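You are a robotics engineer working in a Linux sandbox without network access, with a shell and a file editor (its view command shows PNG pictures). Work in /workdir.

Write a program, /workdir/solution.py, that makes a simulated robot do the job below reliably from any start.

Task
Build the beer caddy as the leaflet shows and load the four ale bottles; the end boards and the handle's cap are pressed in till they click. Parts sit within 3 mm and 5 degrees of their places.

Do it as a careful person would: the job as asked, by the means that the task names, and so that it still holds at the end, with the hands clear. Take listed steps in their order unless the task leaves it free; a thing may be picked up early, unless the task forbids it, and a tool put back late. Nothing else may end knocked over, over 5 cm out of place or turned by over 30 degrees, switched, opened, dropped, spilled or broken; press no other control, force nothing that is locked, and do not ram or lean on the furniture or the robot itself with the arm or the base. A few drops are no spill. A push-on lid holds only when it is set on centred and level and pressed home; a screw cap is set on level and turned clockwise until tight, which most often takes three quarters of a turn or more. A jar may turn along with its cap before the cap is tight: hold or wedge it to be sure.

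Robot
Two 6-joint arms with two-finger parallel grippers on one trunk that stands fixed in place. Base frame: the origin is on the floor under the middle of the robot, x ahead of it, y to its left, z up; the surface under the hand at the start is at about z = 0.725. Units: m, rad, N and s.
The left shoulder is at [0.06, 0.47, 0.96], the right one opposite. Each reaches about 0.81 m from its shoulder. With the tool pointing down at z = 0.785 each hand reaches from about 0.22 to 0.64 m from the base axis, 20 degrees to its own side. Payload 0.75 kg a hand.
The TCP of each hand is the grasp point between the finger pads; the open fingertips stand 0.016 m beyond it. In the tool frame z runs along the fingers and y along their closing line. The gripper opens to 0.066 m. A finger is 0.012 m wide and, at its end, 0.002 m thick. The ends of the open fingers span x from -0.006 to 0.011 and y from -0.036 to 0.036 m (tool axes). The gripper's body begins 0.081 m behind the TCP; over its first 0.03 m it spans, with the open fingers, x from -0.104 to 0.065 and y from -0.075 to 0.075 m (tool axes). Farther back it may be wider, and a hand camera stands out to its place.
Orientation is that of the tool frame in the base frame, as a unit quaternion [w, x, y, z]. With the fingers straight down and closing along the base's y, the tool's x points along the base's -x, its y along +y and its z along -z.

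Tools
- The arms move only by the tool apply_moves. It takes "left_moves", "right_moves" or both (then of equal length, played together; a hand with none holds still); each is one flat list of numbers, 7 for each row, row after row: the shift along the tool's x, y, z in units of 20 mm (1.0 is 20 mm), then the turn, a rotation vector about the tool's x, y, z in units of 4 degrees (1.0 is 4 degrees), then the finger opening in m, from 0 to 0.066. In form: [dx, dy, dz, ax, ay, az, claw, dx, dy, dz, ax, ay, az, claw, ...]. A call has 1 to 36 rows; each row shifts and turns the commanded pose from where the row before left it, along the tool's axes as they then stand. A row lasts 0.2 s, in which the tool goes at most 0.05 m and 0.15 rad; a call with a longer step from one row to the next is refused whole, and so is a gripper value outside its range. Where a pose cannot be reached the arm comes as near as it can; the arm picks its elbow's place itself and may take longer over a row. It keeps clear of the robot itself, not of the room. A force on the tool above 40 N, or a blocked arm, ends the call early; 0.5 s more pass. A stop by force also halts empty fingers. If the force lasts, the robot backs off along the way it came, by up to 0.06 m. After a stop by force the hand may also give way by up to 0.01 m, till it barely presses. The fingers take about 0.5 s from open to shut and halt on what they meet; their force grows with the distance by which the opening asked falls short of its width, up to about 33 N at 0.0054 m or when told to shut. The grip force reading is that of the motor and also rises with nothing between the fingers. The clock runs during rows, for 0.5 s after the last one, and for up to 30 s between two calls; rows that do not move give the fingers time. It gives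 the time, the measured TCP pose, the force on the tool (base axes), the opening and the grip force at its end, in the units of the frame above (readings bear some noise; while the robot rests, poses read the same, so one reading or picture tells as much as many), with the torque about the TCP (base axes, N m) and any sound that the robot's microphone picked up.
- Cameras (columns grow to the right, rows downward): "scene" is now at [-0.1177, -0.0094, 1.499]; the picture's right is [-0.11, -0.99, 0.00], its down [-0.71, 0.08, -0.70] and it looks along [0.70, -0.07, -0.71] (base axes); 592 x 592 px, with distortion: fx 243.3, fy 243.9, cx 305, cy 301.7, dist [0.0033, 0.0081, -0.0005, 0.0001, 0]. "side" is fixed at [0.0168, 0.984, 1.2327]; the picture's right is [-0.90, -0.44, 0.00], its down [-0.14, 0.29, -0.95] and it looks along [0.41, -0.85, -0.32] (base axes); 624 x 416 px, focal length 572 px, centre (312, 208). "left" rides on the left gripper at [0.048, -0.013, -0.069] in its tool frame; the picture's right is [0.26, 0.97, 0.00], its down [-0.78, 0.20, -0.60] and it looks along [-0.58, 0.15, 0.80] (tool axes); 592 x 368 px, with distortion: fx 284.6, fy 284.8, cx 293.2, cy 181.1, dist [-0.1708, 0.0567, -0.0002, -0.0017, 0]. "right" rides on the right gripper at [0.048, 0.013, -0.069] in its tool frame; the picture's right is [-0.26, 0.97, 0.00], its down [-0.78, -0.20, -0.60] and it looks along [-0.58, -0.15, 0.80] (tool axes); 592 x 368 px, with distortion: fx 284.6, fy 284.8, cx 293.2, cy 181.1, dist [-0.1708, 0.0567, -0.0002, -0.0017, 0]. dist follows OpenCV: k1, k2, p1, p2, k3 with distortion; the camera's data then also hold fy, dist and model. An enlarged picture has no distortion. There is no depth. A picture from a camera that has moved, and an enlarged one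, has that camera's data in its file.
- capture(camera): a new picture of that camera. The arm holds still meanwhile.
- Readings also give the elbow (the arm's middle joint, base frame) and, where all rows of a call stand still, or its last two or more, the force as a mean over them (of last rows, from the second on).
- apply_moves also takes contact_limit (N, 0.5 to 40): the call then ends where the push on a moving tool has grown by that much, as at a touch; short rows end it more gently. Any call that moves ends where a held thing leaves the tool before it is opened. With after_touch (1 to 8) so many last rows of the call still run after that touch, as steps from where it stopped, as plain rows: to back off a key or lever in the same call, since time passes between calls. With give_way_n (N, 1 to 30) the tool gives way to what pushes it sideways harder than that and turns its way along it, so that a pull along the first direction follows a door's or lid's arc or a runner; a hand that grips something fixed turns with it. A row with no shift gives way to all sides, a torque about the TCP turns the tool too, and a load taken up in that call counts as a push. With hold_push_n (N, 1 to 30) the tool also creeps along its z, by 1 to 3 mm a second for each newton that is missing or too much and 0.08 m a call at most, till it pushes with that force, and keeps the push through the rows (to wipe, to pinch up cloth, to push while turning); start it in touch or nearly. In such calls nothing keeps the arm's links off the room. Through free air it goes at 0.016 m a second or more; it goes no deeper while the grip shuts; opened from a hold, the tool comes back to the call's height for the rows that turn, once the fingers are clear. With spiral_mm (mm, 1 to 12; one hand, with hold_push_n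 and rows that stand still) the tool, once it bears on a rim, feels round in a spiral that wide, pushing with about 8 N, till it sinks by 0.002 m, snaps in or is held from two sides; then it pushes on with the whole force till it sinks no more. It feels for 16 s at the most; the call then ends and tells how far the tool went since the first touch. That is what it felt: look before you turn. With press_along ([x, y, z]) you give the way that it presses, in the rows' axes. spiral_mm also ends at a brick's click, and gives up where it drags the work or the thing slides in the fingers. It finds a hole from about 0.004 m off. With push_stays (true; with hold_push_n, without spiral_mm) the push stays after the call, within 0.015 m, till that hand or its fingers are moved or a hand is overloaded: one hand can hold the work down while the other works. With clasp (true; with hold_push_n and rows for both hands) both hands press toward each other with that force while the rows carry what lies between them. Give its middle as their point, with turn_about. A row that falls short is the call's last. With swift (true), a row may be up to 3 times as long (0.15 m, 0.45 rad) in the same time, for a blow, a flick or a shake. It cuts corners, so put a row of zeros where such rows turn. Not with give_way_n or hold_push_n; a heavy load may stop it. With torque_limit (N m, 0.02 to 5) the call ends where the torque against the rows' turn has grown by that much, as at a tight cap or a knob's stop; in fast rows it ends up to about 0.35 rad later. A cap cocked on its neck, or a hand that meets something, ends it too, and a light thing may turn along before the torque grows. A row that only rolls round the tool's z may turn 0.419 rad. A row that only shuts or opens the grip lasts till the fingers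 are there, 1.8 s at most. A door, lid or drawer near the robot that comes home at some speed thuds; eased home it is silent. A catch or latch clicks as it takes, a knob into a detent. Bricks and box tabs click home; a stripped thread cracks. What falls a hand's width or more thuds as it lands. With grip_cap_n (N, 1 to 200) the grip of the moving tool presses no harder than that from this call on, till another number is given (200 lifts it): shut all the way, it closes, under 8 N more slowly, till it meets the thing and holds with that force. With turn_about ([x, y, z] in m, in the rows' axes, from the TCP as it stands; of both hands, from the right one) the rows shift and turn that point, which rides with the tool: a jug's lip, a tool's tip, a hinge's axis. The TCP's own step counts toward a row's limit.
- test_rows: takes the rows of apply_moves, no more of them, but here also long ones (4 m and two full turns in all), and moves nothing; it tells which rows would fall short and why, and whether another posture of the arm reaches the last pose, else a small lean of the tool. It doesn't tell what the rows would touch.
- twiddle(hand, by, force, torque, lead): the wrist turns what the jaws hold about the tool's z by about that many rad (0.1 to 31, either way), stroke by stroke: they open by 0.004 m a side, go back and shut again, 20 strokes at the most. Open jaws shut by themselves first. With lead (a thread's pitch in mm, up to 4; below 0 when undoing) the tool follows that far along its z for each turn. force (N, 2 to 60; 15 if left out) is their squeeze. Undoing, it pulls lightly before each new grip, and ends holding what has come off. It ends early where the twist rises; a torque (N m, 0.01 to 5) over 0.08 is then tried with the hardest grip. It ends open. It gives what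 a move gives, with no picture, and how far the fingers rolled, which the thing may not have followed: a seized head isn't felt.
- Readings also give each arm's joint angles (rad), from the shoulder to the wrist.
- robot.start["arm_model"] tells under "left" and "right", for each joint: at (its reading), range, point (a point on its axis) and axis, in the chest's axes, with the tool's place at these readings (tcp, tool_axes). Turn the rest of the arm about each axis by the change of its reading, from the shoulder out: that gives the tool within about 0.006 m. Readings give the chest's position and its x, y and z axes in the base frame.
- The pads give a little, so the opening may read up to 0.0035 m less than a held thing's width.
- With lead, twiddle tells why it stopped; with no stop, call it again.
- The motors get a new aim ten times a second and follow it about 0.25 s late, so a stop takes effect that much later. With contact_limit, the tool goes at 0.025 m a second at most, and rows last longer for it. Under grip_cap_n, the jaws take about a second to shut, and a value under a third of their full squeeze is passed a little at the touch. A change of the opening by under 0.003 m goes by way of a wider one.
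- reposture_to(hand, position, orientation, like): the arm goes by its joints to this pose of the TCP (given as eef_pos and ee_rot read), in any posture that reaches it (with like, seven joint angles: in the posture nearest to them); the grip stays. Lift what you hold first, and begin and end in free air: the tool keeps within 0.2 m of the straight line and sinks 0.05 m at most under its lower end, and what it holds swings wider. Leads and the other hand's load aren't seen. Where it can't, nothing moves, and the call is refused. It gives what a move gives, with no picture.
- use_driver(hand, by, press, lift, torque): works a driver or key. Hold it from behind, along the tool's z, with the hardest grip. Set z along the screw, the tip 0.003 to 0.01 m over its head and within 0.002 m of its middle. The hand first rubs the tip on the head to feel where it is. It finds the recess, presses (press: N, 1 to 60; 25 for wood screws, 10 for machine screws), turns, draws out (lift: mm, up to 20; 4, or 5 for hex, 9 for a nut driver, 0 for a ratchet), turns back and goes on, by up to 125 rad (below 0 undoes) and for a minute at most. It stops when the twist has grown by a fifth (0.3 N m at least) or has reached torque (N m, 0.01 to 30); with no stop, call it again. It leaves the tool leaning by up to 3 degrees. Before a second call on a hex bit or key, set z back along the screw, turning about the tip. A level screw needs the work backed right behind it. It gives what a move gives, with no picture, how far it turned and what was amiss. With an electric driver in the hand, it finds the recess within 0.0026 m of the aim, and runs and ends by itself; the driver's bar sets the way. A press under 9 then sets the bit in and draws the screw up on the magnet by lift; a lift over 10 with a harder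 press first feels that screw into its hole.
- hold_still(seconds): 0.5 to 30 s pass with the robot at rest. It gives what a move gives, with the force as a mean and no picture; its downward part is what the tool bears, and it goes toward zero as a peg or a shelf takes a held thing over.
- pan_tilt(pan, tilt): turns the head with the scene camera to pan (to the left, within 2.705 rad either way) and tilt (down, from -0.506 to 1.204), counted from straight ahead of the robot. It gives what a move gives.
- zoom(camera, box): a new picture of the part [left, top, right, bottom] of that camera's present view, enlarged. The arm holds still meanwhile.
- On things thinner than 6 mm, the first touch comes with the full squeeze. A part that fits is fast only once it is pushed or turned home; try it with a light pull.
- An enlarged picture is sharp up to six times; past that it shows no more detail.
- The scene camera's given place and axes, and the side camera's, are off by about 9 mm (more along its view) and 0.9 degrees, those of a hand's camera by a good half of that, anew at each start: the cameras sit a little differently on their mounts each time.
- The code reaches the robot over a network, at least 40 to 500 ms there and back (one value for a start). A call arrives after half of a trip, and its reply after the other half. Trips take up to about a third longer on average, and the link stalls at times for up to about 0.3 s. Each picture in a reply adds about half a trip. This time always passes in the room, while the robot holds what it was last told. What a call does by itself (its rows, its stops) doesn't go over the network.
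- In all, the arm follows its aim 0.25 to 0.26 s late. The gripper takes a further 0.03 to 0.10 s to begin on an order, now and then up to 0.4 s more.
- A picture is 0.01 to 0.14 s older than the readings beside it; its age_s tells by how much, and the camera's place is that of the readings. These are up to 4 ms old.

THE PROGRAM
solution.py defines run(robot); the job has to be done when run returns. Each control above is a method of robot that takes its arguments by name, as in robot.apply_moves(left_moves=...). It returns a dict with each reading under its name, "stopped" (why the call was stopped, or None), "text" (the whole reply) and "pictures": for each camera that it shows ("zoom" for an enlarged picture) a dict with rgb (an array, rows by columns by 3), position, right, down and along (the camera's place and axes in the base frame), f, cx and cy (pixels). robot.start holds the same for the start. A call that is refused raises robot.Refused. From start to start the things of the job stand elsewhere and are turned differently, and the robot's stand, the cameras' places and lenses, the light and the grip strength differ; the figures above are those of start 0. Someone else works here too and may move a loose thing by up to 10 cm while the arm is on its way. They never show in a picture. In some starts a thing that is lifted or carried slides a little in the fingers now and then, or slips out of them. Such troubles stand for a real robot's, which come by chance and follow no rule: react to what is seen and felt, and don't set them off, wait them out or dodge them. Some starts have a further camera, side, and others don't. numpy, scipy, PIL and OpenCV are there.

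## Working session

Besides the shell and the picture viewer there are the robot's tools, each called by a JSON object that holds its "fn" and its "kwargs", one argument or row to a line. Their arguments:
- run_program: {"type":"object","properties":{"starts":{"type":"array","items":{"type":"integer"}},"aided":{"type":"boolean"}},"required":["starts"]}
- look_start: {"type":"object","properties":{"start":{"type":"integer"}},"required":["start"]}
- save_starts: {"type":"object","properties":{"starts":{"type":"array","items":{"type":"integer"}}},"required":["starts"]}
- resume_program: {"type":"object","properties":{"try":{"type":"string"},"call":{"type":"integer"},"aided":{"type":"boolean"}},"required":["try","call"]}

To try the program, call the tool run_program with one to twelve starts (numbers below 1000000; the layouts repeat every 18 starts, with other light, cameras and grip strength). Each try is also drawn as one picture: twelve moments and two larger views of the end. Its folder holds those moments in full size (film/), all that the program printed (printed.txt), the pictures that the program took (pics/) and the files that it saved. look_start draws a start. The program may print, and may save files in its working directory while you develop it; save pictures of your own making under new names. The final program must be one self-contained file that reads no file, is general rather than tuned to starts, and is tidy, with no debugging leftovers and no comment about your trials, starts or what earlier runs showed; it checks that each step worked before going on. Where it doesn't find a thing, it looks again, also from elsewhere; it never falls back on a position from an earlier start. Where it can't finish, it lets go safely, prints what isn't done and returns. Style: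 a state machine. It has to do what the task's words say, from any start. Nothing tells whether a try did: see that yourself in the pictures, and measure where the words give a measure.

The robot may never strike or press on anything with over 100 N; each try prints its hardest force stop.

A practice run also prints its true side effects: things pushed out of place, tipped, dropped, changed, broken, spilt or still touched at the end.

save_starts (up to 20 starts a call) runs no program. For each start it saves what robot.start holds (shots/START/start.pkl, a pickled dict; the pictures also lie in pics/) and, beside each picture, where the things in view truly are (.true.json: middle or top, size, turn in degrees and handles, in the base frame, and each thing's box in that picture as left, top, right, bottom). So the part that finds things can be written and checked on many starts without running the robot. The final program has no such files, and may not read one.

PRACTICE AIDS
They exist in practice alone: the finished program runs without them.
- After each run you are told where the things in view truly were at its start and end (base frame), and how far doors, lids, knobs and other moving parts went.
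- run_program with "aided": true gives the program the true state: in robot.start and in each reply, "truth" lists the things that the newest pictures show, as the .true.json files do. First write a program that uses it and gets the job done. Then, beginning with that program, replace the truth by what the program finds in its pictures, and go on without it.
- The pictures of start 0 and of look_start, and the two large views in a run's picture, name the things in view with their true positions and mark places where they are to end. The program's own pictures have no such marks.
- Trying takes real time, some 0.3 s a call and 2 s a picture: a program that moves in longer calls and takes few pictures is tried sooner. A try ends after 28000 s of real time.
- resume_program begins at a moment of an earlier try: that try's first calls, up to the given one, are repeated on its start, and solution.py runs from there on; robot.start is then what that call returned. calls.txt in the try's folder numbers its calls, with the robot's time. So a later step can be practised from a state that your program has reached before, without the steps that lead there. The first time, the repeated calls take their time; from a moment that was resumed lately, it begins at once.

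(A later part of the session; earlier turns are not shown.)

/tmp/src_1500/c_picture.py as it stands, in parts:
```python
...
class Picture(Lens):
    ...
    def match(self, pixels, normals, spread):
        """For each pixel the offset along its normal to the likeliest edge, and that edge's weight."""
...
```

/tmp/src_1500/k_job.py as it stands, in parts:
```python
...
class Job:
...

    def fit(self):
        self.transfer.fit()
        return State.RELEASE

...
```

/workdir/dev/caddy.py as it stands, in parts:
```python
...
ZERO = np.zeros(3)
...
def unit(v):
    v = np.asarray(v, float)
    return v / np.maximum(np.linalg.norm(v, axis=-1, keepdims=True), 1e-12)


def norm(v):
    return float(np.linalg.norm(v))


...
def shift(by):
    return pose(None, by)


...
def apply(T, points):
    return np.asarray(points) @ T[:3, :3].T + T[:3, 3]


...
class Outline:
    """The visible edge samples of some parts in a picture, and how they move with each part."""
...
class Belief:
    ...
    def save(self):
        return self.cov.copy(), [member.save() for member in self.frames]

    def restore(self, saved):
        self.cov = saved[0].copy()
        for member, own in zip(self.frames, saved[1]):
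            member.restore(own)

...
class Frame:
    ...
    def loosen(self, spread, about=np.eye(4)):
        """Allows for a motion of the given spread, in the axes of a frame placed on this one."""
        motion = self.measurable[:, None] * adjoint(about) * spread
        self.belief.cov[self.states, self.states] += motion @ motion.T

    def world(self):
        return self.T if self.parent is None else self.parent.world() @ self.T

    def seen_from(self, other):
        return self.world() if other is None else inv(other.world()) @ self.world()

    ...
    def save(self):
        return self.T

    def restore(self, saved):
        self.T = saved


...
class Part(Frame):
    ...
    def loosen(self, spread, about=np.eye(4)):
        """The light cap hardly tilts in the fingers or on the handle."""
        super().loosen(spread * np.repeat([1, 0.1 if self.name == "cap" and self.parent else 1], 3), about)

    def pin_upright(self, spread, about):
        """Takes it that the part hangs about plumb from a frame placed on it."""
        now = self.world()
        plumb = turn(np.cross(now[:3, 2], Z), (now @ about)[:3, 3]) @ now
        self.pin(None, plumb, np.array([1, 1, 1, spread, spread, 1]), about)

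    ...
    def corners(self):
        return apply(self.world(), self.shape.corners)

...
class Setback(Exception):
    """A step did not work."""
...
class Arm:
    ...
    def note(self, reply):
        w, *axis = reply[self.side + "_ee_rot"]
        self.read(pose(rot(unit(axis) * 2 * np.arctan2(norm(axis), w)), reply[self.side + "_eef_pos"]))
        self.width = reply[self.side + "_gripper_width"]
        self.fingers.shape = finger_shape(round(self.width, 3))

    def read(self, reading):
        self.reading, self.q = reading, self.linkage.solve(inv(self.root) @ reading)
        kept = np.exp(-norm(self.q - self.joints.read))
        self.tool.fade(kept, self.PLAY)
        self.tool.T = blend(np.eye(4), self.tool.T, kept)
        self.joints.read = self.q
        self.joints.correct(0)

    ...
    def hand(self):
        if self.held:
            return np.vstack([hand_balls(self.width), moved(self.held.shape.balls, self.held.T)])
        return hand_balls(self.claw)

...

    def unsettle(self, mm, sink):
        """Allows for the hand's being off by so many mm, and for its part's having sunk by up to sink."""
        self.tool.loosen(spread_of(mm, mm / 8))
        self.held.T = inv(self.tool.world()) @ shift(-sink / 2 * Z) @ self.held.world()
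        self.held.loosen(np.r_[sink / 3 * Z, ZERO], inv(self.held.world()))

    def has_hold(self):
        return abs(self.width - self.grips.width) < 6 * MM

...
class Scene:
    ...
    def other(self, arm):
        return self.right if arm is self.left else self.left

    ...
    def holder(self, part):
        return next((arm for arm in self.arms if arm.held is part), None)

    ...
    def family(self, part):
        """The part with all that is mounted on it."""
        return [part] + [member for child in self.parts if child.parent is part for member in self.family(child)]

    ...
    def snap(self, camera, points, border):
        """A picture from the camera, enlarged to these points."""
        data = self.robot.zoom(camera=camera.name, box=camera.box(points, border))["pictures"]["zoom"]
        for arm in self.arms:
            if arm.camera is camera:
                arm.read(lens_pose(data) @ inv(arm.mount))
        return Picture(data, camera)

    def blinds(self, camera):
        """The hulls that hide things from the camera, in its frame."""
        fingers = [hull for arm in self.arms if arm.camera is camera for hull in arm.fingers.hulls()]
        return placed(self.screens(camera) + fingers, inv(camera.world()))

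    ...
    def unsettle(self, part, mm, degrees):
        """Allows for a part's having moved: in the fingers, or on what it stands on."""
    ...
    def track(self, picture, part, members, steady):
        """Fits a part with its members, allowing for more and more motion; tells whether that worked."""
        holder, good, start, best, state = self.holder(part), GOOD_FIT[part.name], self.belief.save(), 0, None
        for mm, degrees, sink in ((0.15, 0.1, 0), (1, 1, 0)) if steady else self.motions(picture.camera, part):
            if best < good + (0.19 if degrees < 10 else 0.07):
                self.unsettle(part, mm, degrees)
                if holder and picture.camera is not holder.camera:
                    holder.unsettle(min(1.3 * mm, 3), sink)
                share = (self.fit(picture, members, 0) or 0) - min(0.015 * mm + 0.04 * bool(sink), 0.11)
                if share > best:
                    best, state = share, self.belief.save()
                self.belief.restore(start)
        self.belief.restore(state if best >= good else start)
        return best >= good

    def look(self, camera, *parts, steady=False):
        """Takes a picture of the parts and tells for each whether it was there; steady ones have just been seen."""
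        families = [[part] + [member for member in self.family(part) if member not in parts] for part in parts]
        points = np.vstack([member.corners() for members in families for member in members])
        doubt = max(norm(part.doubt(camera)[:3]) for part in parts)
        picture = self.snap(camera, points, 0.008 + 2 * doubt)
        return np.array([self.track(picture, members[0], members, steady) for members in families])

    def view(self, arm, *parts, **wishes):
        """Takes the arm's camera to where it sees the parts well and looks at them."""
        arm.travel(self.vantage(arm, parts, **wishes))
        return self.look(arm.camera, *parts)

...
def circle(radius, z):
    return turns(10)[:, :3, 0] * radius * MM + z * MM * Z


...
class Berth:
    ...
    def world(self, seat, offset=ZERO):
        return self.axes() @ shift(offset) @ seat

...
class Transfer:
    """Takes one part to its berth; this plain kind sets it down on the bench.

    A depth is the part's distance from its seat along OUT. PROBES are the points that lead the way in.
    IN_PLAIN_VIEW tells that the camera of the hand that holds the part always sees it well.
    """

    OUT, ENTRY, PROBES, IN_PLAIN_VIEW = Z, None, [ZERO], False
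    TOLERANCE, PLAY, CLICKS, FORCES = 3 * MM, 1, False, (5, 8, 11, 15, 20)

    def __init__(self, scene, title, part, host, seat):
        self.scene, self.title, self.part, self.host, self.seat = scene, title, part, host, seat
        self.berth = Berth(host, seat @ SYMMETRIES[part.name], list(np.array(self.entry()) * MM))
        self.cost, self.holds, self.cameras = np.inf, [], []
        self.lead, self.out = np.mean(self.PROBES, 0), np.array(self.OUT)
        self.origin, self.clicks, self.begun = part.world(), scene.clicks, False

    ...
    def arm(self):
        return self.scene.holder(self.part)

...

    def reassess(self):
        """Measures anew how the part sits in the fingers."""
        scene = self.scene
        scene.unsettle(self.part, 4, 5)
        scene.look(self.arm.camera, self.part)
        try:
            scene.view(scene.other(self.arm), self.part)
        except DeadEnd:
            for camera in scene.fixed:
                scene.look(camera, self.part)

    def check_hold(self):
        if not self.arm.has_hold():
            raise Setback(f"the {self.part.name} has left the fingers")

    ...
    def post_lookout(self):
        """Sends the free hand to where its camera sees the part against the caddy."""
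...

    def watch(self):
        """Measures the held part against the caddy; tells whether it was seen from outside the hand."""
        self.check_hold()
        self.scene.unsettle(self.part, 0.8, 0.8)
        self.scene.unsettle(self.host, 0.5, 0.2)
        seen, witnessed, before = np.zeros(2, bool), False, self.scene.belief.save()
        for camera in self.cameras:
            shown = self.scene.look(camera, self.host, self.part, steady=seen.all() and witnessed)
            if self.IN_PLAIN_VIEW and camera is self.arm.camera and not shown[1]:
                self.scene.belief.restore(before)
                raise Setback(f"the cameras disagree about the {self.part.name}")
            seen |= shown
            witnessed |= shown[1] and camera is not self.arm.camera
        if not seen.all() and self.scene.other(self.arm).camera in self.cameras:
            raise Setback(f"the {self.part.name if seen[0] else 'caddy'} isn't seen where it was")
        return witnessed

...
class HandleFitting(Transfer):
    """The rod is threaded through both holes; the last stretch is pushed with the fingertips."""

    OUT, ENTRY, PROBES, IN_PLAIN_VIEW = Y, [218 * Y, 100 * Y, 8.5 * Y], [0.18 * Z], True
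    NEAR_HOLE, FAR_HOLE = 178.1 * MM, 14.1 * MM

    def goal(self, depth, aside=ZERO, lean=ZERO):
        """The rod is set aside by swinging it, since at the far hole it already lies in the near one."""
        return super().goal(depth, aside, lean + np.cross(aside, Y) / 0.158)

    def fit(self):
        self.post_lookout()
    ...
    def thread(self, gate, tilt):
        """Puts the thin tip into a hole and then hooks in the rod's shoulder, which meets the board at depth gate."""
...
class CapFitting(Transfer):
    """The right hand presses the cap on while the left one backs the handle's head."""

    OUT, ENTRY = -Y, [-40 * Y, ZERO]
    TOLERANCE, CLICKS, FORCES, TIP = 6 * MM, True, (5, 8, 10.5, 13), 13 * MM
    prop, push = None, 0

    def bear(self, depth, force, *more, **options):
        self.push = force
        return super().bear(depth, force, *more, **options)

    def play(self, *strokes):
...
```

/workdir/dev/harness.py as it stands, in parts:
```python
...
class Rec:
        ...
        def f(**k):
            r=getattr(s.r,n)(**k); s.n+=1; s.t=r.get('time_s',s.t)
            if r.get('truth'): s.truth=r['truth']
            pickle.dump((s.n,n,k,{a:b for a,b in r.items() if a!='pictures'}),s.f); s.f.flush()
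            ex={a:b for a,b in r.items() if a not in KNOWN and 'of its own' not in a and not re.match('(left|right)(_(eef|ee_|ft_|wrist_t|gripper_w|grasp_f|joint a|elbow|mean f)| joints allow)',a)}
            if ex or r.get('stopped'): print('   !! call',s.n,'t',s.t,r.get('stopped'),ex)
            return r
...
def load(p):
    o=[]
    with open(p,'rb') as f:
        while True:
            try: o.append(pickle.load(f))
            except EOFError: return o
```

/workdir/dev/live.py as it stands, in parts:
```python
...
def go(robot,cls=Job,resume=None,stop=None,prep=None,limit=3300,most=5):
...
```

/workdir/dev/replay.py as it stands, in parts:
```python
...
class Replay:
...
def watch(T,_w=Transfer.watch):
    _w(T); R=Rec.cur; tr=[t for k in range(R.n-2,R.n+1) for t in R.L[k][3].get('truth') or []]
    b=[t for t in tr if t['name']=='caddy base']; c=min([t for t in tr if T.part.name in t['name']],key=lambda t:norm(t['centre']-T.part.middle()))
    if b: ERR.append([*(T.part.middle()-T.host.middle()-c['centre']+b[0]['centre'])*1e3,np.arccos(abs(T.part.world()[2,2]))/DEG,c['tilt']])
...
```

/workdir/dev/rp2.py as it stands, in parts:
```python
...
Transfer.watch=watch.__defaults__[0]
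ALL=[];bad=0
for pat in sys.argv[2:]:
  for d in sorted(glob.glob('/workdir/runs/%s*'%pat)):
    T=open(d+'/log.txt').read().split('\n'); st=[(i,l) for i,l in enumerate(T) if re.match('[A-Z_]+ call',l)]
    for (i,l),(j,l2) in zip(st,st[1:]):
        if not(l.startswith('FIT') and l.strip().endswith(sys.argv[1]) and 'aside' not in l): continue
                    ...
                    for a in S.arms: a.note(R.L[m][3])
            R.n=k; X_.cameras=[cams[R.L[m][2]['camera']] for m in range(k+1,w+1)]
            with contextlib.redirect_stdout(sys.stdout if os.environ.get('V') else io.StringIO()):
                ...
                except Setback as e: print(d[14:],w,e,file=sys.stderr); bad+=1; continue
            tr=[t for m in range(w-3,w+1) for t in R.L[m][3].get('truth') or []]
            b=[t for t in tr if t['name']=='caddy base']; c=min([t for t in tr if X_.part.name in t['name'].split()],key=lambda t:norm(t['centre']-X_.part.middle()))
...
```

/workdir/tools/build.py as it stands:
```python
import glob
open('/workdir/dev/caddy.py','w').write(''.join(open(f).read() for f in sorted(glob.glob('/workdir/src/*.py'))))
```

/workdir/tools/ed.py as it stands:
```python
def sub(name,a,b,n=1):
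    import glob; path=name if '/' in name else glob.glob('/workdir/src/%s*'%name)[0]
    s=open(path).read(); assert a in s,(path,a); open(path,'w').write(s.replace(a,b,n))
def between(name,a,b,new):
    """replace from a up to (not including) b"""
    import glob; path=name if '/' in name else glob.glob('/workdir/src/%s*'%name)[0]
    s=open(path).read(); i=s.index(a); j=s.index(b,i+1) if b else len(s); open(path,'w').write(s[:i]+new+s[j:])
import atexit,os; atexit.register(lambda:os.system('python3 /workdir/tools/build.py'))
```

```bash
cd /workdir/dev; sed -n '/^def handle_shape/,/^def [a-z]*_shape/p' ../src/b_shapes.py; cat > a_.py <<'E'
from replay import *
import cv2 as C
from PIL import Image
Transfer.watch=watch.__defaults__[0]
ims=[]
for run,n0,ws in (('049_start147',291,(295,301)),('049_start148',383,(387,392,396,401,405,409,413,417,422,427))):
    d='/workdir/runs/'+run; R=Rec.cur=Replay(d,n0,999); J=pickle.load(open(d+'/state_%d.pkl'%n0,'rb')); S=J.scene; T=J.transfer
    cams={c.name:c for c in [*S.fixed,S.left.camera,S.right.camera]}
    for w in ws:
        for m in range(R.n+1,w-2):
            if R.L[m][1]!='zoom':
                for a in S.arms: a.note(R.L[m][3])
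        R.n=w-3
        P=[S.snap(cams[R.L[m][2]['camera']],T.part.corners(),.01) for m in range(w-2,w+1)]
        S.unsettle(T.part,.8,.8); S.unsettle(T.host,.5,.2)
        fam=S.family(T.host)
        S.track(P[0],T.host,fam,False); S.track(P[1],T.part,[T.part],False); S.track(P[2],T.host,fam,True); S.track(P[2],T.part,[T.part],True)
        if w in (295,301,405,427):
            o=Outline(P[0],[T.part.shape],[T.part.seen_from(P[0].camera)],S.blinds(P[0].camera)); k=4
            im=C.resize(P[0].rgb,None,fx=k,fy=k,interpolation=C.INTER_CUBIC)
            for p in o.pixels: C.circle(im,tuple(np.rint((p+.5)*k-.5).astype(int).tolist()),1,(255,0,0),-1)
            lo=np.maximum(o.pixels.min(0)*k-70,0).astype(int); hi=(o.pixels.max(0)*k+70).astype(int)
            im=im[lo[1]:hi[1],lo[0]:hi[0]]; s=600/max(im.shape[:2]); im=C.resize(im,None,fx=s,fy=s,interpolation=C.INTER_AREA); b=np.zeros((600,600,3),np.uint8); b[:im.shape[0],:im.shape[1]]=im; ims.append(b)
Image.fromarray(np.vstack([np.hstack(ims[:2]),np.hstack(ims[2:])])).save('/tmp/m.png')
E
python3 a_.py | tail -2
```

```text
def handle_shape():
    shape = Shape(pitch=2.0)
    shape.limb(1, 8, 177, 8)
    shape.limb(182, 5.1, 190, 5.1)
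    shape.limb(-9, 14.85, -1, 14.85)
    shape.ring(ZERO, 14.85, Z, True)
    shape.ring(-9.9 * Z, 14.85, -Z, True)
    shape.ring(-12.95 * Z, 11.9, -Z, True)
    shape.ring(193.8 * Z, 5.1, Z, True, 2)
    shape.drum((-13, 12), (-10, 15), (0, 15))
    shape.drum((-5, 8), (178, 8))
    shape.drum((170, 5), (192, 5))
    shape.beads(-7 * Z, -7 * Z, 16)
    shape.beads(5 * Z, 186 * Z, 8)
    return shape


def cap_shape():
      see 427 side base ok 0.87/1142/z1 moved 0.0 mm 0.0 deg
      see 427 side handle ok 0.90/58/z0 moved 0.2 mm 0.1 deg
```

View /tmp/m.png

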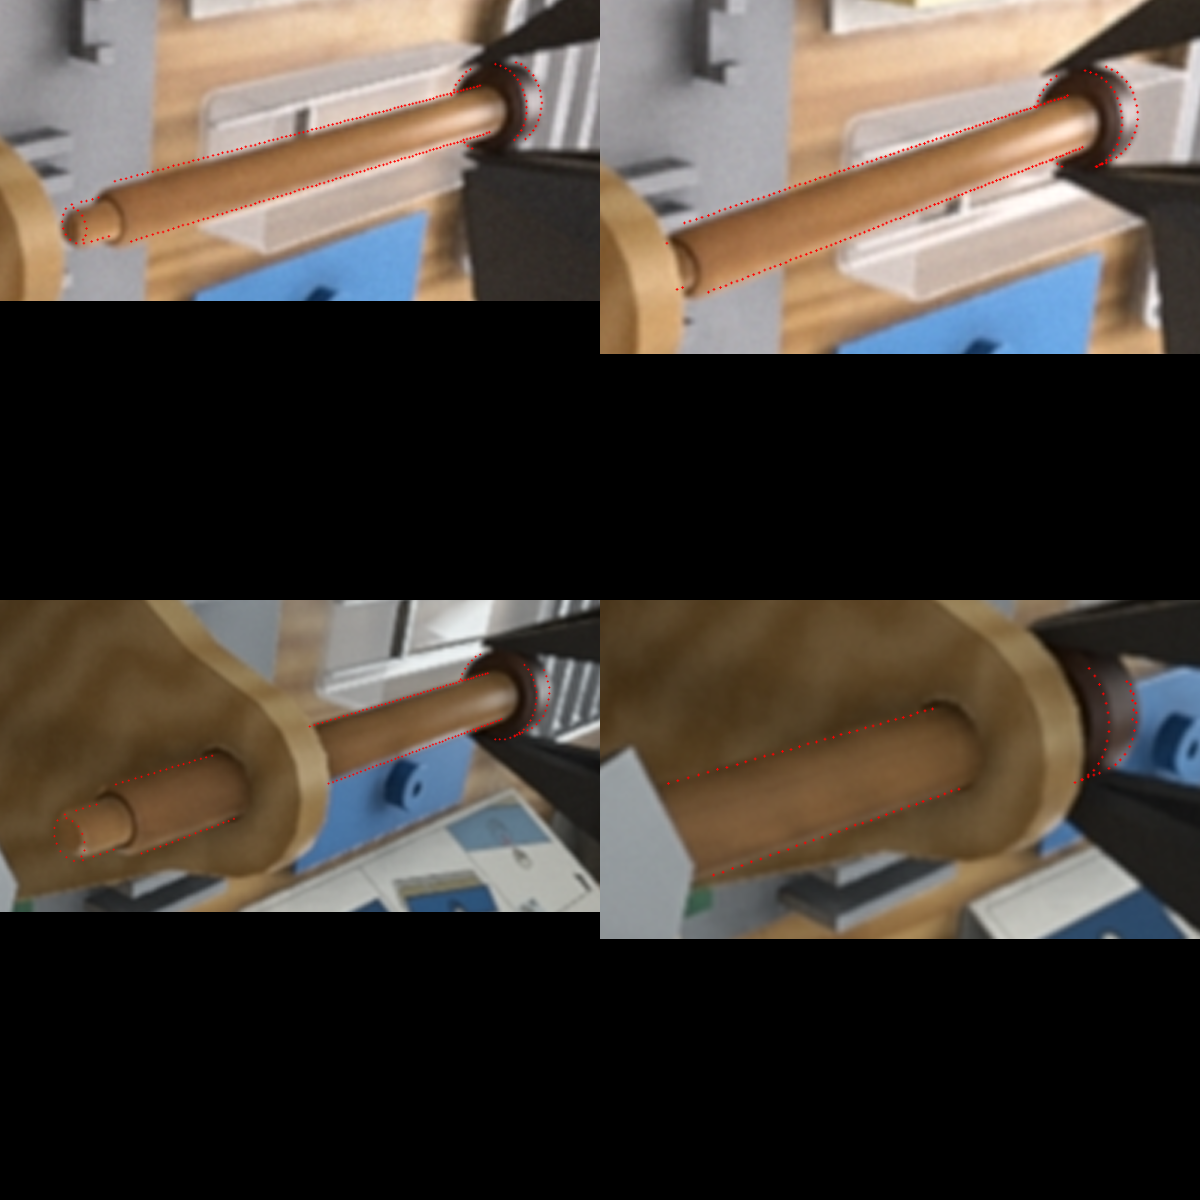

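```bash
cd /workdir/tools; cat > /tmp/e.py <<'E'
from ed import *
sub('g','''                if holder and picture.camera is not holder.camera:
                    holder.unsettle(min(1.3 * mm, 3), sink)
''','''                if sink:
                    part.let_sink(sink)
''')
sub('g','holder, good, start, best, state = self.holder(part), GOOD','good, start, best, state = GOOD')
between('f','    def unsettle(self, mm, sink):','    def has_hold(self):','')
sub('e','''    def pin_upright(self, spread, about):''','''    def let_sink(self, most):
        """Allows for the part's having sunk by up to so much."""
        self.T = self.T @ shift(-most / 2 * self.world()[2, :3])
        self.loosen(np.r_[most / 3 * Z, ZERO], inv(self.world()))

    def pin_upright(self, spread, about):''')
E
PYTHONPATH=. python3 /tmp/e.py; cd ../dev; sed -n '/    def limb/,/    def outline/p' ../src/b_shapes.py | head -50; grep -n -i -B2 -A12 'limbs' ../src/c_picture.py | head -60
cat > a_.py <<'E'
from replay import *
Transfer.watch=watch.__defaults__[0]
import collections
OUT=collections.defaultdict(list)
for d in sorted(glob.glob('/workdir/runs/049*'))+glob.glob('/workdir/runs/048*'):
    T=open(d+'/log.txt').read().split('\n'); st=[(i,l) for i,l in enumerate(T) if re.match('[A-Z_]+ call',l)]
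    for (i,l),(j,l2) in zip(st,st[1:]):
        if not(l.startswith('FIT') and l.strip().endswith('handle')): continue
        n0=int(l.split()[2]); R=Rec.cur=Replay(d,n0,9999); J=pickle.load(open(d+'/state_%d.pkl'%n0,'rb')); S=J.scene; X_=J.transfer
        cams={c.name:c for c in [*S.fixed,S.left.camera,S.right.camera]}
        w=[int(x.split()[1]) for x in T[i:j] if x.startswith('  watch')][0]; k=w
        while R.L[k][1]=='zoom': k-=1
        for m in range(R.n+1,k+1):
            if R.L[m][1]!='zoom':
                for a in S.arms: a.note(R.L[m][3])
        R.n=k; P=[S.snap(cams[R.L[m][2]['camera']],X_.part.corners(),.01) for m in range(k+1,w+1)]; fam=S.family(X_.host)
        with contextlib.redirect_stdout(io.StringIO()):
            S.track(P[0],X_.host,fam,False); S.track(P[1],X_.part,[X_.part],False)
            for p in P[2:]: S.track(p,X_.host,fam,True); S.track(p,X_.part,[X_.part],True)
        s=d[-3:]
        for p in P:
            Tc=X_.part.seen_from(p.camera); eye=inv(Tc)[:3,3]; side=unit(np.cross(eye,Z)); res=[]
            for z0 in (15,60,120):
                ws=[]
                prof=0
                zs=np.arange(z0,z0+45,1.)*MM; rs=np.arange(-13,13.01,.1)*MM
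                pts=apply(Tc,(zs[:,None,None]*Z+rs[None,:,None]*side).reshape(-1,3)); px=np.float32(pts[:,:2]/pts[:,2:]*p.f+p.centre).reshape(len(zs),len(rs),2)
                im=cv2.remap(np.float32(p.rgb),px[...,0],px[...,1],cv2.INTER_CUBIC); g=np.median(np.linalg.norm(np.gradient(cv2.GaussianBlur(im,(0,0),1.5),axis=1),axis=2),0)
                a=np.argmax(g*(rs<-.0045)); b=np.argmax(g*(rs>.0045)); res.append((rs[b]-rs[a])/2*1e3)
            s+=' | %s %3.0f° %s'%(p.camera.name,np.arccos(abs(unit(eye-.09*Z)[2]))/DEG,np.round(res,1))
        print(s); break
E
python3 a_.py
```

```text
    def limb(self, z0, r0, z1, r1):
        """The silhouette of a cone about z."""
        t = self._stations(np.hypot(z1 - z0, r1 - r0))
        rest = np.tile([*unit([z1 - z0, r0 - r1]), self.features], (len(t), 1))
        rows = np.c_[(z0 + t * (z1 - z0)) * MM, (r0 + t * (r1 - r0)) * MM, rest]
        self.limbs = np.vstack([self.limbs, rows])

    def solid(self, corners):
        corners = np.array(corners, float) * MM
        self.corners = np.vstack([self.corners, corners])
        self.hulls.append(np.unique(ConvexHull(corners).equations.round(6), axis=0))

    def slab(self, polygon, u, v, half, origin=(0, 0, 0)):
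        middle = origin + np.array(polygon) @ [u, v]
        self.solid(np.vstack([middle + half * np.cross(u, v), middle - half * np.cross(u, v)]))

    def box(self, xs, ys, zs):
        self.solid(list(itertools.product(xs, ys, zs)))

    def drum(self, *profile):
        angles = np.arange(12) * np.pi / 6
        self.solid([(r * np.cos(a), r * np.sin(a), z) for z, r in profile for a in angles])

    def beads(self, a, b, radius, end_radius=None):
        a, b = np.r_[a, radius], np.r_[b, end_radius or radius]
        count = int(norm((b - a)[:3]) / max(min(a[3], b[3]), 9)) + 2
        self.balls = np.vstack([self.balls, np.linspace(a, b, count) * MM])

    def middle(self):
        return (self.corners.min(0) + self.corners.max(0)) / 2

    def samples(self, eye, stride=1):
        """Points, tangents and feature numbers of the edges as seen from eye, and which face it."""
        point, tangent, face, flank, bevel, feature = np.split(self.edges[::stride], [3, 6, 9, 12, 13], 1)
        view = unit(eye - point)
        lit = np.c_[(view * face).sum(1), (view * flank).sum(1)]
        ridge, grazing = unit(face + flank), unit(np.cross(tangent, view))
        grazing *= np.sign((grazing * ridge).sum(1, keepdims=True))
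        bulge = np.where(lit.min(1, keepdims=True) > 0, ridge, grazing)
        parts = [(point + bevel * (bulge - face - flank), tangent, feature[:, 0], lit.max(1) > 0.02)]
        z, r, out, up, feature = self.limbs[::stride].T
        cosine = (out * r - up * (eye[2] - z)) / (out * np.hypot(eye[0], eye[1]) + 1e-12)
        for side in (0, 1):
            a = np.arctan2(eye[1], eye[0]) + (2 * side - 1) * np.arccos(np.clip(cosine, -1, 1))
            radial = np.c_[np.cos(a), np.sin(a)]
            parts.append((np.c_[r[:, None] * radial, z], np.c_[-up[:, None] * radial, out],
                          feature + side, np.abs(cosine) < 0.95))
        return [np.concatenate(column) for column in zip(*parts)]


137 | right  36° [6.9 7.9 7.9] | left  23° [7.7 8.  7.8] | scene  53° [ 9.4 10.4  7.9]
138 | right  29° [7.9 7.6 7.8] | left  45° [7.9 0.  0. ] | side  63° [7.9 7.9 7.8]
139 | right  36° [7.9 8.1 7.7] | left  49° [9.5 0.  0. ] | scene  30° [8.1 8.  8. ]
141 | right  43° [7.2 7.4 8. ] | left  19° [7.8 7.9 7.8] | scene  54° [12.   8.1  7.9]
142 | right  31° [8.  7.9 7.5] | left  48° [7.9 0.  0. ] | scene  69° [7.9 8.3 8. ]
147 | right  39° [6.9 7.  7.6] | left  22° [8.  8.  7.6] | side  22° [ 6.5  8.8 12. ]
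148 | right  29° [7.7 7.9 9.5] | left  43° [9.6 0.  0. ] | side  26° [ 7.2 10.5  7.8]
149 | right  29° [8.3 7.3 7.2] | left  25° [ 7.9 10.4  7.7] | side  19° [10.4 10.4  6.3]
151 | right  42° [10.3 10.3  8.1] | left  19° [8.  7.9 7.9] | side  23° [ 9.3 12.7  9. ]
152 | right  37° [7.9 7.8 7.9] | left  28° [8. 8. 8.] | scene  60° [7.1 7.9 7.8]
158 | right  61° [7.5 8.1 8.1] | left  54° [8. 0. 0.] | scene  46° [7.9 7.8 7.7]
126 | right  60° [7.7 7.9 7.5] | left  23° [8.  9.8 9.9] | scene  57° [8.8 8.1 7.8]
133 | right  38° [8.6 8.8 9.9] | left  18° [8.  7.8 7.9] | side  21° [8.  9.3 7.5]
127 | right  39° [ 7.6 10.1  7.7] | left  21° [8.1 6.5 7.9] | scene  69° [7.3 7.8 8.2]
132 | right  32° [8.  7.8 9.5] | left  56° [8. 0. 0.] | scene  41° [8.2 8.1 8. ]
135 | right  38° [8.4 9.  7.4] | left  43° [8. 0. 0.] | side  41° [7.5 7.5 7.4]
128 | right  46° [8.1 8.  8.2] | left  23° [7.6 7.9 7.9] | scene  63° [6.3 8.1 8.1]
136 | right  35° [ 7.7 10.2  7.5] | left  48° [8. 0. 0.] | scene  57° [ 7.9 10.9  7.6]
```

```bash
cd /workdir/tools; cat > /tmp/e.py <<'E'
from ed import *
sub('j','''    IN_PLAIN_VIEW tells that the camera of the hand that holds the part always sees it well.
''','')
sub('j','OUT, ENTRY, PROBES, IN_PLAIN_VIEW = Z, None, [ZERO], False','OUT, ENTRY, PROBES = Z, None, [ZERO]')
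sub('j','OUT, ENTRY, PROBES, IN_PLAIN_VIEW = Y, [218 * Y, 100 * Y, 8.5 * Y], [0.18 * Z], True','OUT, ENTRY, PROBES = Y, [218 * Y, 100 * Y, 8.5 * Y], [0.18 * Z]')
between('j','    def watch(self):','            seen |= shown','''    def watch(self, steady=()):
        """Measures the held part against the caddy; tells whether it was seen from outside the hand."""
        self.check_hold()
        self.scene.unsettle(self.part, 0.8, 0.8)
        self.scene.unsettle(self.host, 0.5, 0.2)
        both, seen, witnessed = (self.host, self.part), np.zeros(2, bool), False
        for camera in self.cameras:
            shown = self.scene.look(camera, *both, steady=both if seen.all() and witnessed else steady)
''')
sub('j','''    def fit(self):
        self.post_lookout()
        self.thread(self.NEAR_HOLE''','''    def watch(self, steady=()):
        """How the rod sits in the fingers is left to the hand's own camera, since the others see it end on."""
        self.check_hold()
        if not self.scene.look(self.arm.camera, self.part).all():
            raise Setback("the handle has turned in the fingers")
        return super().watch([self.part])

    def fit(self):
        self.post_lookout()
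        self.thread(self.NEAR_HOLE''')
sub('g','def look(self, camera, *parts, steady=False):','def look(self, camera, *parts, steady=()):')
sub('g','self.track(picture, members[0], members, steady) for members in families','self.track(picture, members[0], members, members[0] in steady) for members in families')
between('j','    def reassess(self):','    def check_hold(self):','''    def reassess(self):
        """Measures anew how the part sits in the fingers; the hand's own camera must not gainsay the others."""
        scene, part, own = self.scene, self.part, self.arm.camera
        scene.unsettle(part, 4, 5)
        seen, before = scene.look(own, part).all(), scene.belief.save()
        try:
            scene.view(scene.other(self.arm), part)
        except DeadEnd:
            for camera in scene.fixed:
                scene.look(camera, part)
        if not scene.look(own, part).all() and seen:
            scene.belief.restore(before)

''')
E
PYTHONPATH=. python3 /tmp/e.py; cd ../dev; grep -n 'steady' ../src/h_search.py ../src/k_job.py
(python3 rp2.py handle 049 047_start113 048_start135 > /tmp/h1.txt 2>&1 &  python3 rp2.py board 049 045 046_start119 > /tmp/b1.txt 2>&1; wait); cat /tmp/h1.txt | cut -c1-150; tail -4 /tmp/b1.txt; (python3 rp2.py bottle 049 > /tmp/o1.txt 2>&1 &  python3 rp2.py slat 049 > /tmp/s1.txt 2>&1; python3 rp2.py cap 049 048 > /tmp/c1.txt 2>&1;  python3 rp2.py handle 048 047 046 045 044_start96 > /tmp/h2.txt 2>&1; wait); tail -qn1 /tmp/[osc]1.txt; cat /tmp/h2.txt /tmp/c1.txt | cut -c1-110
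```

```text
Traceback (most recent call last):
  File "/workdir/dev/rp2.py", line 27, in <module>
    try: X_.watch()
         ~~~~~~~~^^
  File "/workdir/dev/caddy.py", line 2312, in watch
    return super().watch([self.part])
           ~~~~~~~~~~~~~^^^^^^^^^^^^^
  File "/workdir/dev/live.py", line 8, in g
    r=f(self,*a,**k); after(self,*a); return r
  File "/workdir/dev/caddy.py", line 2072, in watch
    shown = self.scene.look(camera, *both, steady=both if seen.all() and witnessed else steady)
  File "/workdir/dev/caddy.py", line 1345, in look
    picture = self.snap(camera, points, 0.008 + 2 * doubt)
  File "/workdir/dev/caddy.py", line 1290, in snap
    data = self.robot.zoom(camera=camera.name, box=camera.box(points, border))["pictures"]["zoom"]
           ~~~~~~~~~~~~~~~^^^^^^^^^^^^^^^^^^^^^^^^^^^^^^^^^^^^^^^^^^^^^^^^^^^^
  File "/workdir/dev/replay.py", line 20, in zoom
    raise Stop
replay.Stop
045_start99 157 err [1 1 1] tilt 0.5
046_start119 143 err [2 2 2 1 2 1] tilt 0.5
046_start119 199 err [2 2 3 2 2 2] tilt 0.6
rms [1.01 0.8  0.97 0.4 ] median [0.66 0.53 0.79 0.24] 155 setbacks 0 cpu 79
rms [1.42 4.14 1.68 3.71] median [0.68 0.79 0.35 0.55] 61 setbacks 0 cpu 31
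rms [0.94 1.37 1.72 0.65] median [0.5  0.75 1.06 0.41] 256 setbacks 0 cpu 172
rms [0.42 1.09 0.48 0.39] median [0.3  0.65 0.3  0.31] 168 setbacks 0 cpu 61
Traceback (most recent call last):
  File "/workdir/dev/rp2.py", line 27, in <module>
    try: X_.watch()
         ~~~~~~~~^^
  File "/workdir/dev/caddy.py", line 2312, in watch
    return super().watch([self.part])
           ~~~~~~~~~~~~~^^^^^^^^^^^^^
  File "/workdir/dev/live.py", line 8, in g
    r=f(self,*a,**k); after(self,*a); return r
  File "/workdir/dev/caddy.py", line 2072, in watch
    shown = self.scene.look(camera, *both, steady=both if seen.all() and witnessed else steady)
  File "/workdir/dev/caddy.py", line 1345, in look
    picture = self.snap(camera, points, 0.008 + 2 * doubt)
  File "/workdir/dev/caddy.py", line 1290, in snap
    data = self.robot.zoom(camera=camera.name, box=camera.box(points, border))["pictures"]["zoom"]
           ~~~~~~~~~~~~~~~^^^^^^^^^^^^^^^^^^^^^^^^^^^^^^^^^^^^^^^^^^^^^^^^^^^^
  File "/workdir/dev/replay.py", line 20, in zoom
    raise Stop
replay.Stop
049_start137 421 err [1 0 1] tilt 0.5
049_start138 458 err [0 1 2] tilt 9.7
049_start139 392 err [ 2 22  1  3  4 14  8] tilt 10.0
049_start141 432 err [1 0 6] tilt 10.9
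049_start142 452 err [1 1 0 1] tilt 1.2
049_start148 497 err [1 1 1 1] tilt 0.3
049_start149 403 err [2 4 4 2 3] tilt 2.7
049_start151 405 err [1 1 4] tilt 10.8
049_start152 442 err [4 3 4 4] tilt 0.2
049_start158 420 err [1 1 1] tilt 0.4
048_start126 381 err [1 1 1 1] tilt 1.1
048_start127 494 err [0 0 4] tilt 9.8
048_start128 360 err [1 0 1] tilt 0.2
048_start132 376 err [2 1 1] tilt 0.9
048_start133 408 err [2] tilt 0.1
048_start135 342 err [2 1 2 3] tilt 0.2
048_start136 412 err [ 1 17  1  3] tilt 10.6
rms [1.42 4.14 1.68 3.71] median [0.68 0.79 0.35 0.55] 61 setbacks 0 cpu 31
```

```bash
cd /workdir/dev; python3 - <<'E'
s=open('rp2.py').read()
s=s.replace("ALL=[];bad=0\n","""ALL=[];bad=0
def zoom(s,camera,box):
    s.n=[m for m in s.group if s.L[m][2]['camera']==camera][-1]; f=s.F[s.n]; data=json.load(open(f[:-3]+'json')); data['rgb']=cv2.imread(f)[...,::-1]; return dict(pictures=dict(zoom=data))
Replay.zoom=zoom
""").replace("R.n=k; X_.cameras","R.n=k; R.group=range(k+1,w+1); X_.cameras")
open('rp2.py','w').write(s)
E
(python3 rp2.py handle 049 047_start113 048_start135 > /tmp/h1.txt 2>&1 &  python3 rp2.py handle 048 047 046 045 044_start96 > /tmp/h2.txt 2>&1; wait); cat /tmp/h1.txt /tmp/h2.txt | cut -c1-110; python3 tr.py 049_start139 380 440 | cut -c1-200; V=1 python3 rp2.py cap 049_start139 | sed 's/  */ /g' | cut -c1-130 | head -24
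```

```text
049_start138 366 err [1 0 1 1 1 1 1 1 1] tilt 0.6
049_start139 331 err [3 2 2 2 1 1 1 1 1] tilt 0.7
049_start141 368 err [1 1 1 2 2 1 1 2 1] tilt 0.6
049_start142 360 err [1 2 1 1 1 1 1 2 1] tilt 0.3
049_start147 291 err [2 2 2 6] tilt 3.3
049_start148 383 err [3 2 2 1 2 2 1 2 2 1 2 1 1 1] tilt 1.0
049_start149 315 err [4 3 4 3 3 2 2 1 1] tilt 1.0
049_start151 317 err [1 2 2 2 1 2 1 1 2] tilt 0.7
049_start152 354 err [6 5 5 5 4 3 1 2 2] tilt 0.6
049_start158 358 err [1 1 1 1 1 1 1 1 1] tilt 0.5
047_start113 313 err [2 2 2 1 1 2 2 1 2 2 2] tilt 0.7
048_start135 255 err [1 1 1 1 1 1 1 0 1] tilt 0.6
rms [1.51 1.03 0.73 0.48] median [0.68 0.88 0.51 0.25] 110 setbacks 0 cpu 62
048_start126 317 err [1 2 1 1 2 1 2 2 2] tilt 0.6
048_start127 354 err [1 2 1 1 2 2 1 2 2] tilt 0.4
048_start128 297 err [2 2 2 2 2 2 1 1 1] tilt 0.4
048_start132 313 err [1 1 0 1 0 1 1 1 1] tilt 0.5
048_start133 317 err [3 4 4 3 3 2 2 1 1 1] tilt 0.8
048_start135 255 err [1 1 1 1 1 1 1 0 1] tilt 0.6
048_start136 321 err [3 2 2 3 2 3 2 1 1 1 1] tilt 0.8
047_start111 358 err [2 2 1 2 1 1 1 1 1 1] tilt 0.9
047_start113 313 err [2 2 2 1 1 2 2 1 2 2 2] tilt 0.7
047_start124 322 err [2 3 2 2 2 2 2 2 1] tilt 1.1
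046_start107 279 err [2 2 2 2 1 2 1 1 2] tilt 0.3
046_start108 276 err [3 3 2 2 2 1 2 3 2] tilt 1.0
046_start119 370 err [6 4 5 5 4 5 5 2 2 2 2] tilt 1.0
045_start100 332 err [1 3 1 1 1 1 1 1 2 1 1] tilt 1.0
045_start102 329 err [4 3 3 2 2 2 1 1 2] tilt 0.8
045_start103 362 err [2 1 2 1 1 1 1 1 2] tilt 2.1
045_start99 286 err [1 1 2 1 1 1 2 2 2] tilt 0.7
044_start96 376 err [1 2 2 3 1 2 2 1 1] tilt 0.6
rms [1.45 1.2  0.68 0.42] median [0.65 1.05 0.4  0.19] 172 setbacks 0 cpu 93
GRASP call 383 t 811 cpu 44 the handle's cap r[ 0 -8 16] z[ 0.3  0.6 -0.8][0.4 0.5 2.5 2.4 0.6 0.2]
395 off [ -3.3 -40.8 -4.8] rot [-0.5 0.4 0.2]  true [ -3 -42  -5] 89 F [0.0, 0.4, -0.9]
398 off [ -2.5 -21.7 1.5] rot [-10. -0.2 0.4]  true [ -2 -23   3] 80 F [-0.8, -0.9, -0.6]
401 off [ 0.5 -22.5 -0.2] rot [-12.3 -0.5 -2.6]  true [ -2 -23   3] 80 F [0.1, 0.8, -0.4]
404 off [ 0.1 -21.4 0.3] rot [-10.4 0.1 -0.1]  true [  1 -24   2] 79 F [-0.5, -0.3, -0.5]
407 off [ 0.1 -23.3 1.6] rot [-9.8 -0. -0.1]  true [  0 -25   2] 81 F [0.2, -0.3, 0.1]
hook 411 [0. 0. 2.] [-0. -0. -1.] 412 off [ -1.7 -10.9 -1.6] rot [ 0. 0.1 -0.2]  true [ -2 -12  -2] 91 F [1.3, -1.9, 0.8]
wiggle 8.9 2 1.0 414 off [-0. -2.5 0.8] rot [ 0.1 -0.2 1.8]  true [ 0 -4  1] 91 F [2.0, 1.0, -2.0]
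GRASP call 427 t 930 cpu 48 the back left bottle r[  0  -1 205] z[ 0.6 -0.2 -0.8][ 0.7  0.1  2.  -0.8  0.7  1.6]
440 off [ 43.5 5. 120.3] rot [ 1.2 -0.9 0. ]  true [ 42   3 121] 1 F [0.9, 1.5, -3.8]
 see 394 left base ok 0.92/878/z2 moved 0.3 mm 0.1 deg
 see 394 left cap ok 0.63/90/z1 0.64/90/z1 0.67/92/z1 moved 1.4 mm 0.1 deg
 see 395 right base ok 0.75/37/z2 0.75/38/z2 moved 1.2 mm 0.2 deg
 see 395 right cap ok 0.83/86/z3 moved 0.9 mm 0.2 deg
 watch 395 off [ -3.3 -40.4 -4.8] rot [-0.5 0.3 0.4] doubt [0.2 0.2 0.4] caddy [408.9 -83.8] 0.5
 see 397 left base ok 0.92/866/z2 moved 0.3 mm 0.0 deg
 see 397 left cap ok 0.58/84/z2 0.62/86/z1 0.61/82/z1 0.78/74/z2 moved 14.8 mm 1.8 deg
 see 398 right base ok 0.78/110/z1 0.77/115/z1 moved 0.1 mm 0.1 deg
 see 398 right cap ok 0.61/87/z9 0.70/83/z7 moved 14.8 mm 0.6 deg
 watch 398 off [ -1.8 -21. 1.5] rot [-11. -0.3 -0.4] doubt [0.2 0.2 0.5] caddy [409. -84.] 0.5
 see 400 left base ok 0.92/868/z1 moved 0.2 mm 0.0 deg
 see 400 left cap ok 0.50/83/z2 0.58/85/z2 0.65/85/z1 0.61/74/z2 moved 5.4 mm 0.9 deg
 see 401 right base ok 0.91/94/z1 moved 0.2 mm 0.0 deg
 see 401 right cap ok 0.56/55/z3 0.79/85/z5 moved 5.5 mm 0.7 deg
 watch 401 off [ 0.3 -22.7 0.3] rot [-12. -0.4 -0.7] doubt [0.2 0.1 0.5] caddy [409.1 -84. ] 0.5
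 see 403 left base ok 0.91/877/z1 moved 0.1 mm 0.0 deg
 see 403 left cap ok 0.64/85/z2 0.69/87/z1 0.76/87/z1 moved 3.8 mm 0.2 deg
 see 404 right base ok 0.71/65/z1 0.74/62/z1 moved 0.5 mm 0.1 deg
 see 404 right cap ok 0.78/84/z4 moved 4.0 mm 0.3 deg
 watch 404 off [ 0.2 -22. 0.3] rot [-10.6 0.1 1.7] doubt [0.3 0.2 0.8] caddy [408.3 -83.8] 0.4
 see 406 left base ok 0.92/835/z2 moved 1.0 mm 0.2 deg
 see 406 left cap ok 0.76/88/z1 moved 0.6 mm 0.1 deg
 see 407 right base ok 0.60/73/z2 0.78/63/z1 moved 1.2 mm 0.2 deg
 see 407 right cap ok 0.76/84/z2 moved 0.5 mm 0.2 deg
```

```bash
cd /workdir/dev; sed -i 's/for m in range(w-3,w+1) for t/for m in range(k,w+1) for t/' rp2.py; python3 rp2.py cap 049 048 047 046 045 > /tmp/c0.txt 2>&1; cd ../tools; cat > /tmp/e.py <<'E'
from ed import *
between('j','''    def watch(self, steady=()):
        """How the rod''','    def fit(self):','')
between('j','    def watch(self, steady=()):','            seen |= shown','''    def watch(self):
        """Measures the held part against the caddy; tells whether it was seen from outside the hand."""
        self.check_hold()
        steady = [self.part] if self.IN_PLAIN_VIEW else []
        if steady and not self.scene.look(self.arm.camera, self.part).all():
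            raise Setback(f"the {self.part.name} has shifted in the fingers")
        self.scene.unsettle(self.part, 0.8, 0.8)
        self.scene.unsettle(self.host, 0.5, 0.2)
        both, seen, witnessed = (self.host, self.part), np.zeros(2, bool), False
        for camera in self.cameras:
            shown = self.scene.look(camera, *both, steady=both if seen.all() and witnessed else steady)
''')
sub('j','''    A depth is the part's distance from its seat along OUT. PROBES are the points that lead the way in.
    """

    OUT, ENTRY, PROBES = Z, None, [ZERO]
''','''    A depth is the part's distance from its seat along OUT. PROBES are the points that lead the way in.
    If the part is IN_PLAIN_VIEW of the holding hand's camera, that one decides how it sits in the fingers.
    """

    OUT, ENTRY, PROBES, IN_PLAIN_VIEW = Z, None, [ZERO], False
''')
sub('j','''    OUT, ENTRY, PROBES = Y, [218 * Y, 100 * Y, 8.5 * Y], [0.18 * Z]''','''    OUT, ENTRY, PROBES, IN_PLAIN_VIEW = Y, [218 * Y, 100 * Y, 8.5 * Y], [0.18 * Z], True''')
sub('j','''    OUT, ENTRY = -Y, [-40 * Y, ZERO]''','''    OUT, ENTRY, IN_PLAIN_VIEW = -Y, [-40 * Y, ZERO], True''')
E
PYTHONPATH=. python3 /tmp/e.py; cd ../dev;  python3 rp2.py cap 049 048 047 046 045 > /tmp/c1.txt 2>&1; paste <(cut -c1-75 /tmp/c0.txt) <(cut -c1-85 /tmp/c1.txt)
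```

```text
049_start137 421 err [1 0 1] tilt 0.5	049_start137 421 err [1 1 1] tilt 0.4
049_start138 458 err [0 1 1] tilt 0.3	049_start138 458 err [0 1 1] tilt 0.5
049_start139 392 err [2 2 2 3 4 1 1] tilt 1.6	049_start139 392 err [1 2 2 3 2 1 1] tilt 0.9
049_start141 432 err [1 0 1] tilt 1.0	049_start141 432 err [1 0 1] tilt 1.1
049_start142 452 err [1 1 0 1] tilt 1.2	049_start142 452 err [1 1 0 1] tilt 1.0
049_start148 497 err [1 1 1 1] tilt 0.3	049_start148 497 err [1 1 1 1] tilt 0.2
049_start149 403 err [2 4 4 2 3] tilt 2.7	049_start149 403 err [2 4 4 5 3] tilt 1.4
049_start151 405 err [1 1 2] tilt 0.9	049_start151 405 err [2 2 1] tilt 1.4
049_start152 442 err [4 3 4 4] tilt 0.2	049_start152 442 err [4 3 4 4] tilt 0.4
049_start158 420 err [1 1 1] tilt 0.4	049_start158 420 err [1 1 1] tilt 0.3
048_start126 381 err [1 1 1 1] tilt 1.1	048_start126 381 err [1 0 1 1] tilt 0.7
048_start127 494 err [0 0 1] tilt 0.6	048_start127 494 err [0 0 1] tilt 0.5
048_start128 360 err [1 0 1] tilt 0.2	048_start128 360 err [1 0 0] tilt 0.2
048_start132 376 err [2 1 1] tilt 0.9	048_start132 376 err [1 1 1] tilt 0.9
048_start133 408 err [2] tilt 0.1	048_start133 408 err [2] tilt 0.3
048_start135 342 err [2 1 2 3] tilt 0.2	048_start135 342 err [2 1 2 3] tilt 0.4
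048_start136 412 err [1 2 1 2] tilt 1.0	048_start136 412 err [2 2 1 2] tilt 1.2
047_start111 461 err [2 1 2 2 2 2] tilt 0.8	047_start111 461 err [2 1 2 1 2 1] tilt 0.7
047_start113 418 err [1 2 1] tilt 0.8	047_start113 418 err [1 2 0] tilt 0.8
046_start107 401 err [0 1 0 1] tilt 0.2	046_start107 401 err [0 1 0 1] tilt 0.2
046_start108 368 err [2 1 2] tilt 0.3	046_start108 368 err [2 1 2] tilt 0.2
046_start119 473 err [3 3 3 3] tilt 0.2	046_start119 473 err [3 2 3 3] tilt 0.3
045_start100 406 err [1 1 1 1 1 1] tilt 1.9	045_start100 406 err [1 1 1 1 1 1] tilt 2.1
045_start102 391 err [3 2 3] tilt 1.8	045_start102 391 err [3 2 3] tilt 1.9
045_start103 425 err [1 1 1 1] tilt 1.1	045_start103 425 err [1 1 1 1] tilt 0.7
045_start99 375 err [ 0  0  1 30 22] tilt 3.3	045_start99 375 err [ 1  1  1 29 21] tilt 3.6
rms [1.48 3.44 1.64 0.94] median [0.73 0.64 0.3  0.45] 99 setbacks 0 cpu 56	rms [1.46 3.29 1.68 0.86] median [0.73 0.55 0.32 0.37] 99 setbacks 0 cpu 53
```

```bash
cd /workdir; cat > solution.py <<'E'
import sys; sys.path.insert(0,'/workdir/dev')
from live import *
def run(robot): go(robot,resume=('049_start143',185),stop=lambda J:'the left end board' in J.finished)
E
grep -n '^GRASP' runs/046_start119/log.txt | cut -c1-70 | head -5; grep -n '^GRASP' runs/045_start100/log.txt | cut -c1-70| head -4; head -3 runs/049_start143/calls.txt
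```

```text
51:GRASP call 65 t 153 cpu 20 aside bottle r[  0  -6 185] z[ 0.7 -0.4 
74:GRASP call 88 t 223 cpu 22 the base l[-2  2 30] z[ 0.2 -0.3 -0.9][ 
77:GRASP: the fingers shut to 0 mm, not on the base
96:GRASP call 110 t 282 cpu 27 the base l[ 0  0 30] z[ 0.1 -0.1 -1. ][
119:GRASP call 131 t 334 cpu 30 the right end board l[  2   0 162] z[ 
56:GRASP call 77 t 170 cpu 14 aside bottle r[  0  -1 190] z[ 0.6  0.  
79:GRASP call 99 t 232 cpu 15 aside bottle r[  0  -2 189] z[ 0.7 -0.4 
104:GRASP call 123 t 292 cpu 17 the base l[-2  2 30] z[ 0.2 -0.3 -0.9]
127:GRASP call 145 t 342 cpu 18 the right end board l[  2   0 162] z[ 
1 0.2 s zoom
2 0.8 s zoom
3 1.4 s zoom
```

{"fn": "resume_program", "kwargs": {
  "try": "049_start143",
  "call": 185,
  "aided": true
}}

```text
start 143: the program ran to its end; ended at 536 s after 16 calls; force stops 0; side effects: none; picture: runs/050_start143/film.png
truly, at the start (base frame, m): caddy base middle [0.411, -0.049, 0.736], turned 85.0 degrees; caddy slat middle [0.341, 0.193, 0.753], turned -94.0 degrees; caddy slat middle [0.386, 0.189, 0.753], turned -94.0 degrees; caddy handle middle [0.286, 0.192, 0.751], turned -4.0 degrees; ale bottle middle [0.361, -0.212, 0.828], turned -97.0 degrees; ale bottle middle [0.299, -0.322, 0.828], turned 89.0 degrees; ale bottle middle [0.468, -0.224, 0.828], turned -75.0 degrees; ale bottle middle [0.471, -0.334, 0.828], turned -84.0 degrees; caddy end board middle [0.433, 0.186, 0.837], turned -4.0 degrees; caddy end board middle [0.483, 0.182, 0.837], turned -4.0 degrees; handle end cap middle [0.248, -0.029, 0.734], turned 56.0 degrees; parts rack middle [0.381, 0.19, 0.745], turned -94.0 degrees; whole butter stick middle [0.29, 0.4, 0.747], turned -90.0 degrees; leaflet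 middle [0.623, -0.068, 0.83], turned -89.0 degrees; steel mixing bowl middle [0.7, -0.22, 1.112], turned 90.0 degrees; mill hopper middle [0.34, -0.425, 0.752], turned -90.0 degrees
truly, at the end (base frame, m): caddy base middle [0.337, -0.03, 0.736], turned 90.0 degrees; caddy slat middle [0.341, 0.193, 0.753], turned -94.0 degrees; caddy slat middle [0.386, 0.189, 0.753], turned -94.0 degrees; caddy handle middle [0.286, 0.192, 0.751], turned -4.0 degrees; ale bottle middle [0.361, -0.212, 0.828], turned -97.0 degrees; ale bottle middle [0.299, -0.322, 0.828], turned 89.0 degrees; ale bottle middle [0.468, -0.224, 0.828], turned -75.0 degrees; ale bottle middle [0.471, -0.334, 0.828], turned -84.0 degrees; caddy end board middle [0.337, -0.112, 0.838], turned -90.0 degrees; caddy end board middle [0.483, 0.179, 0.837], turned -5.0 degrees; handle end cap middle [0.245, -0.22, 0.734], turned 130.0 degrees; parts rack middle [0.381, 0.19, 0.745], turned -94.0 degrees; side plate middle [0.665, 0.35, 1.06], turned 90.0 degrees; egg middle [0.657, 0.348, 1.076], turned 17.0 degrees; leaflet middle [0.623, -0.068, 0.83], turned -89.0 degrees; mill spindle middle [0.465, -0.43, 0.791], turned -90.0 degrees
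RECOVER 2
```

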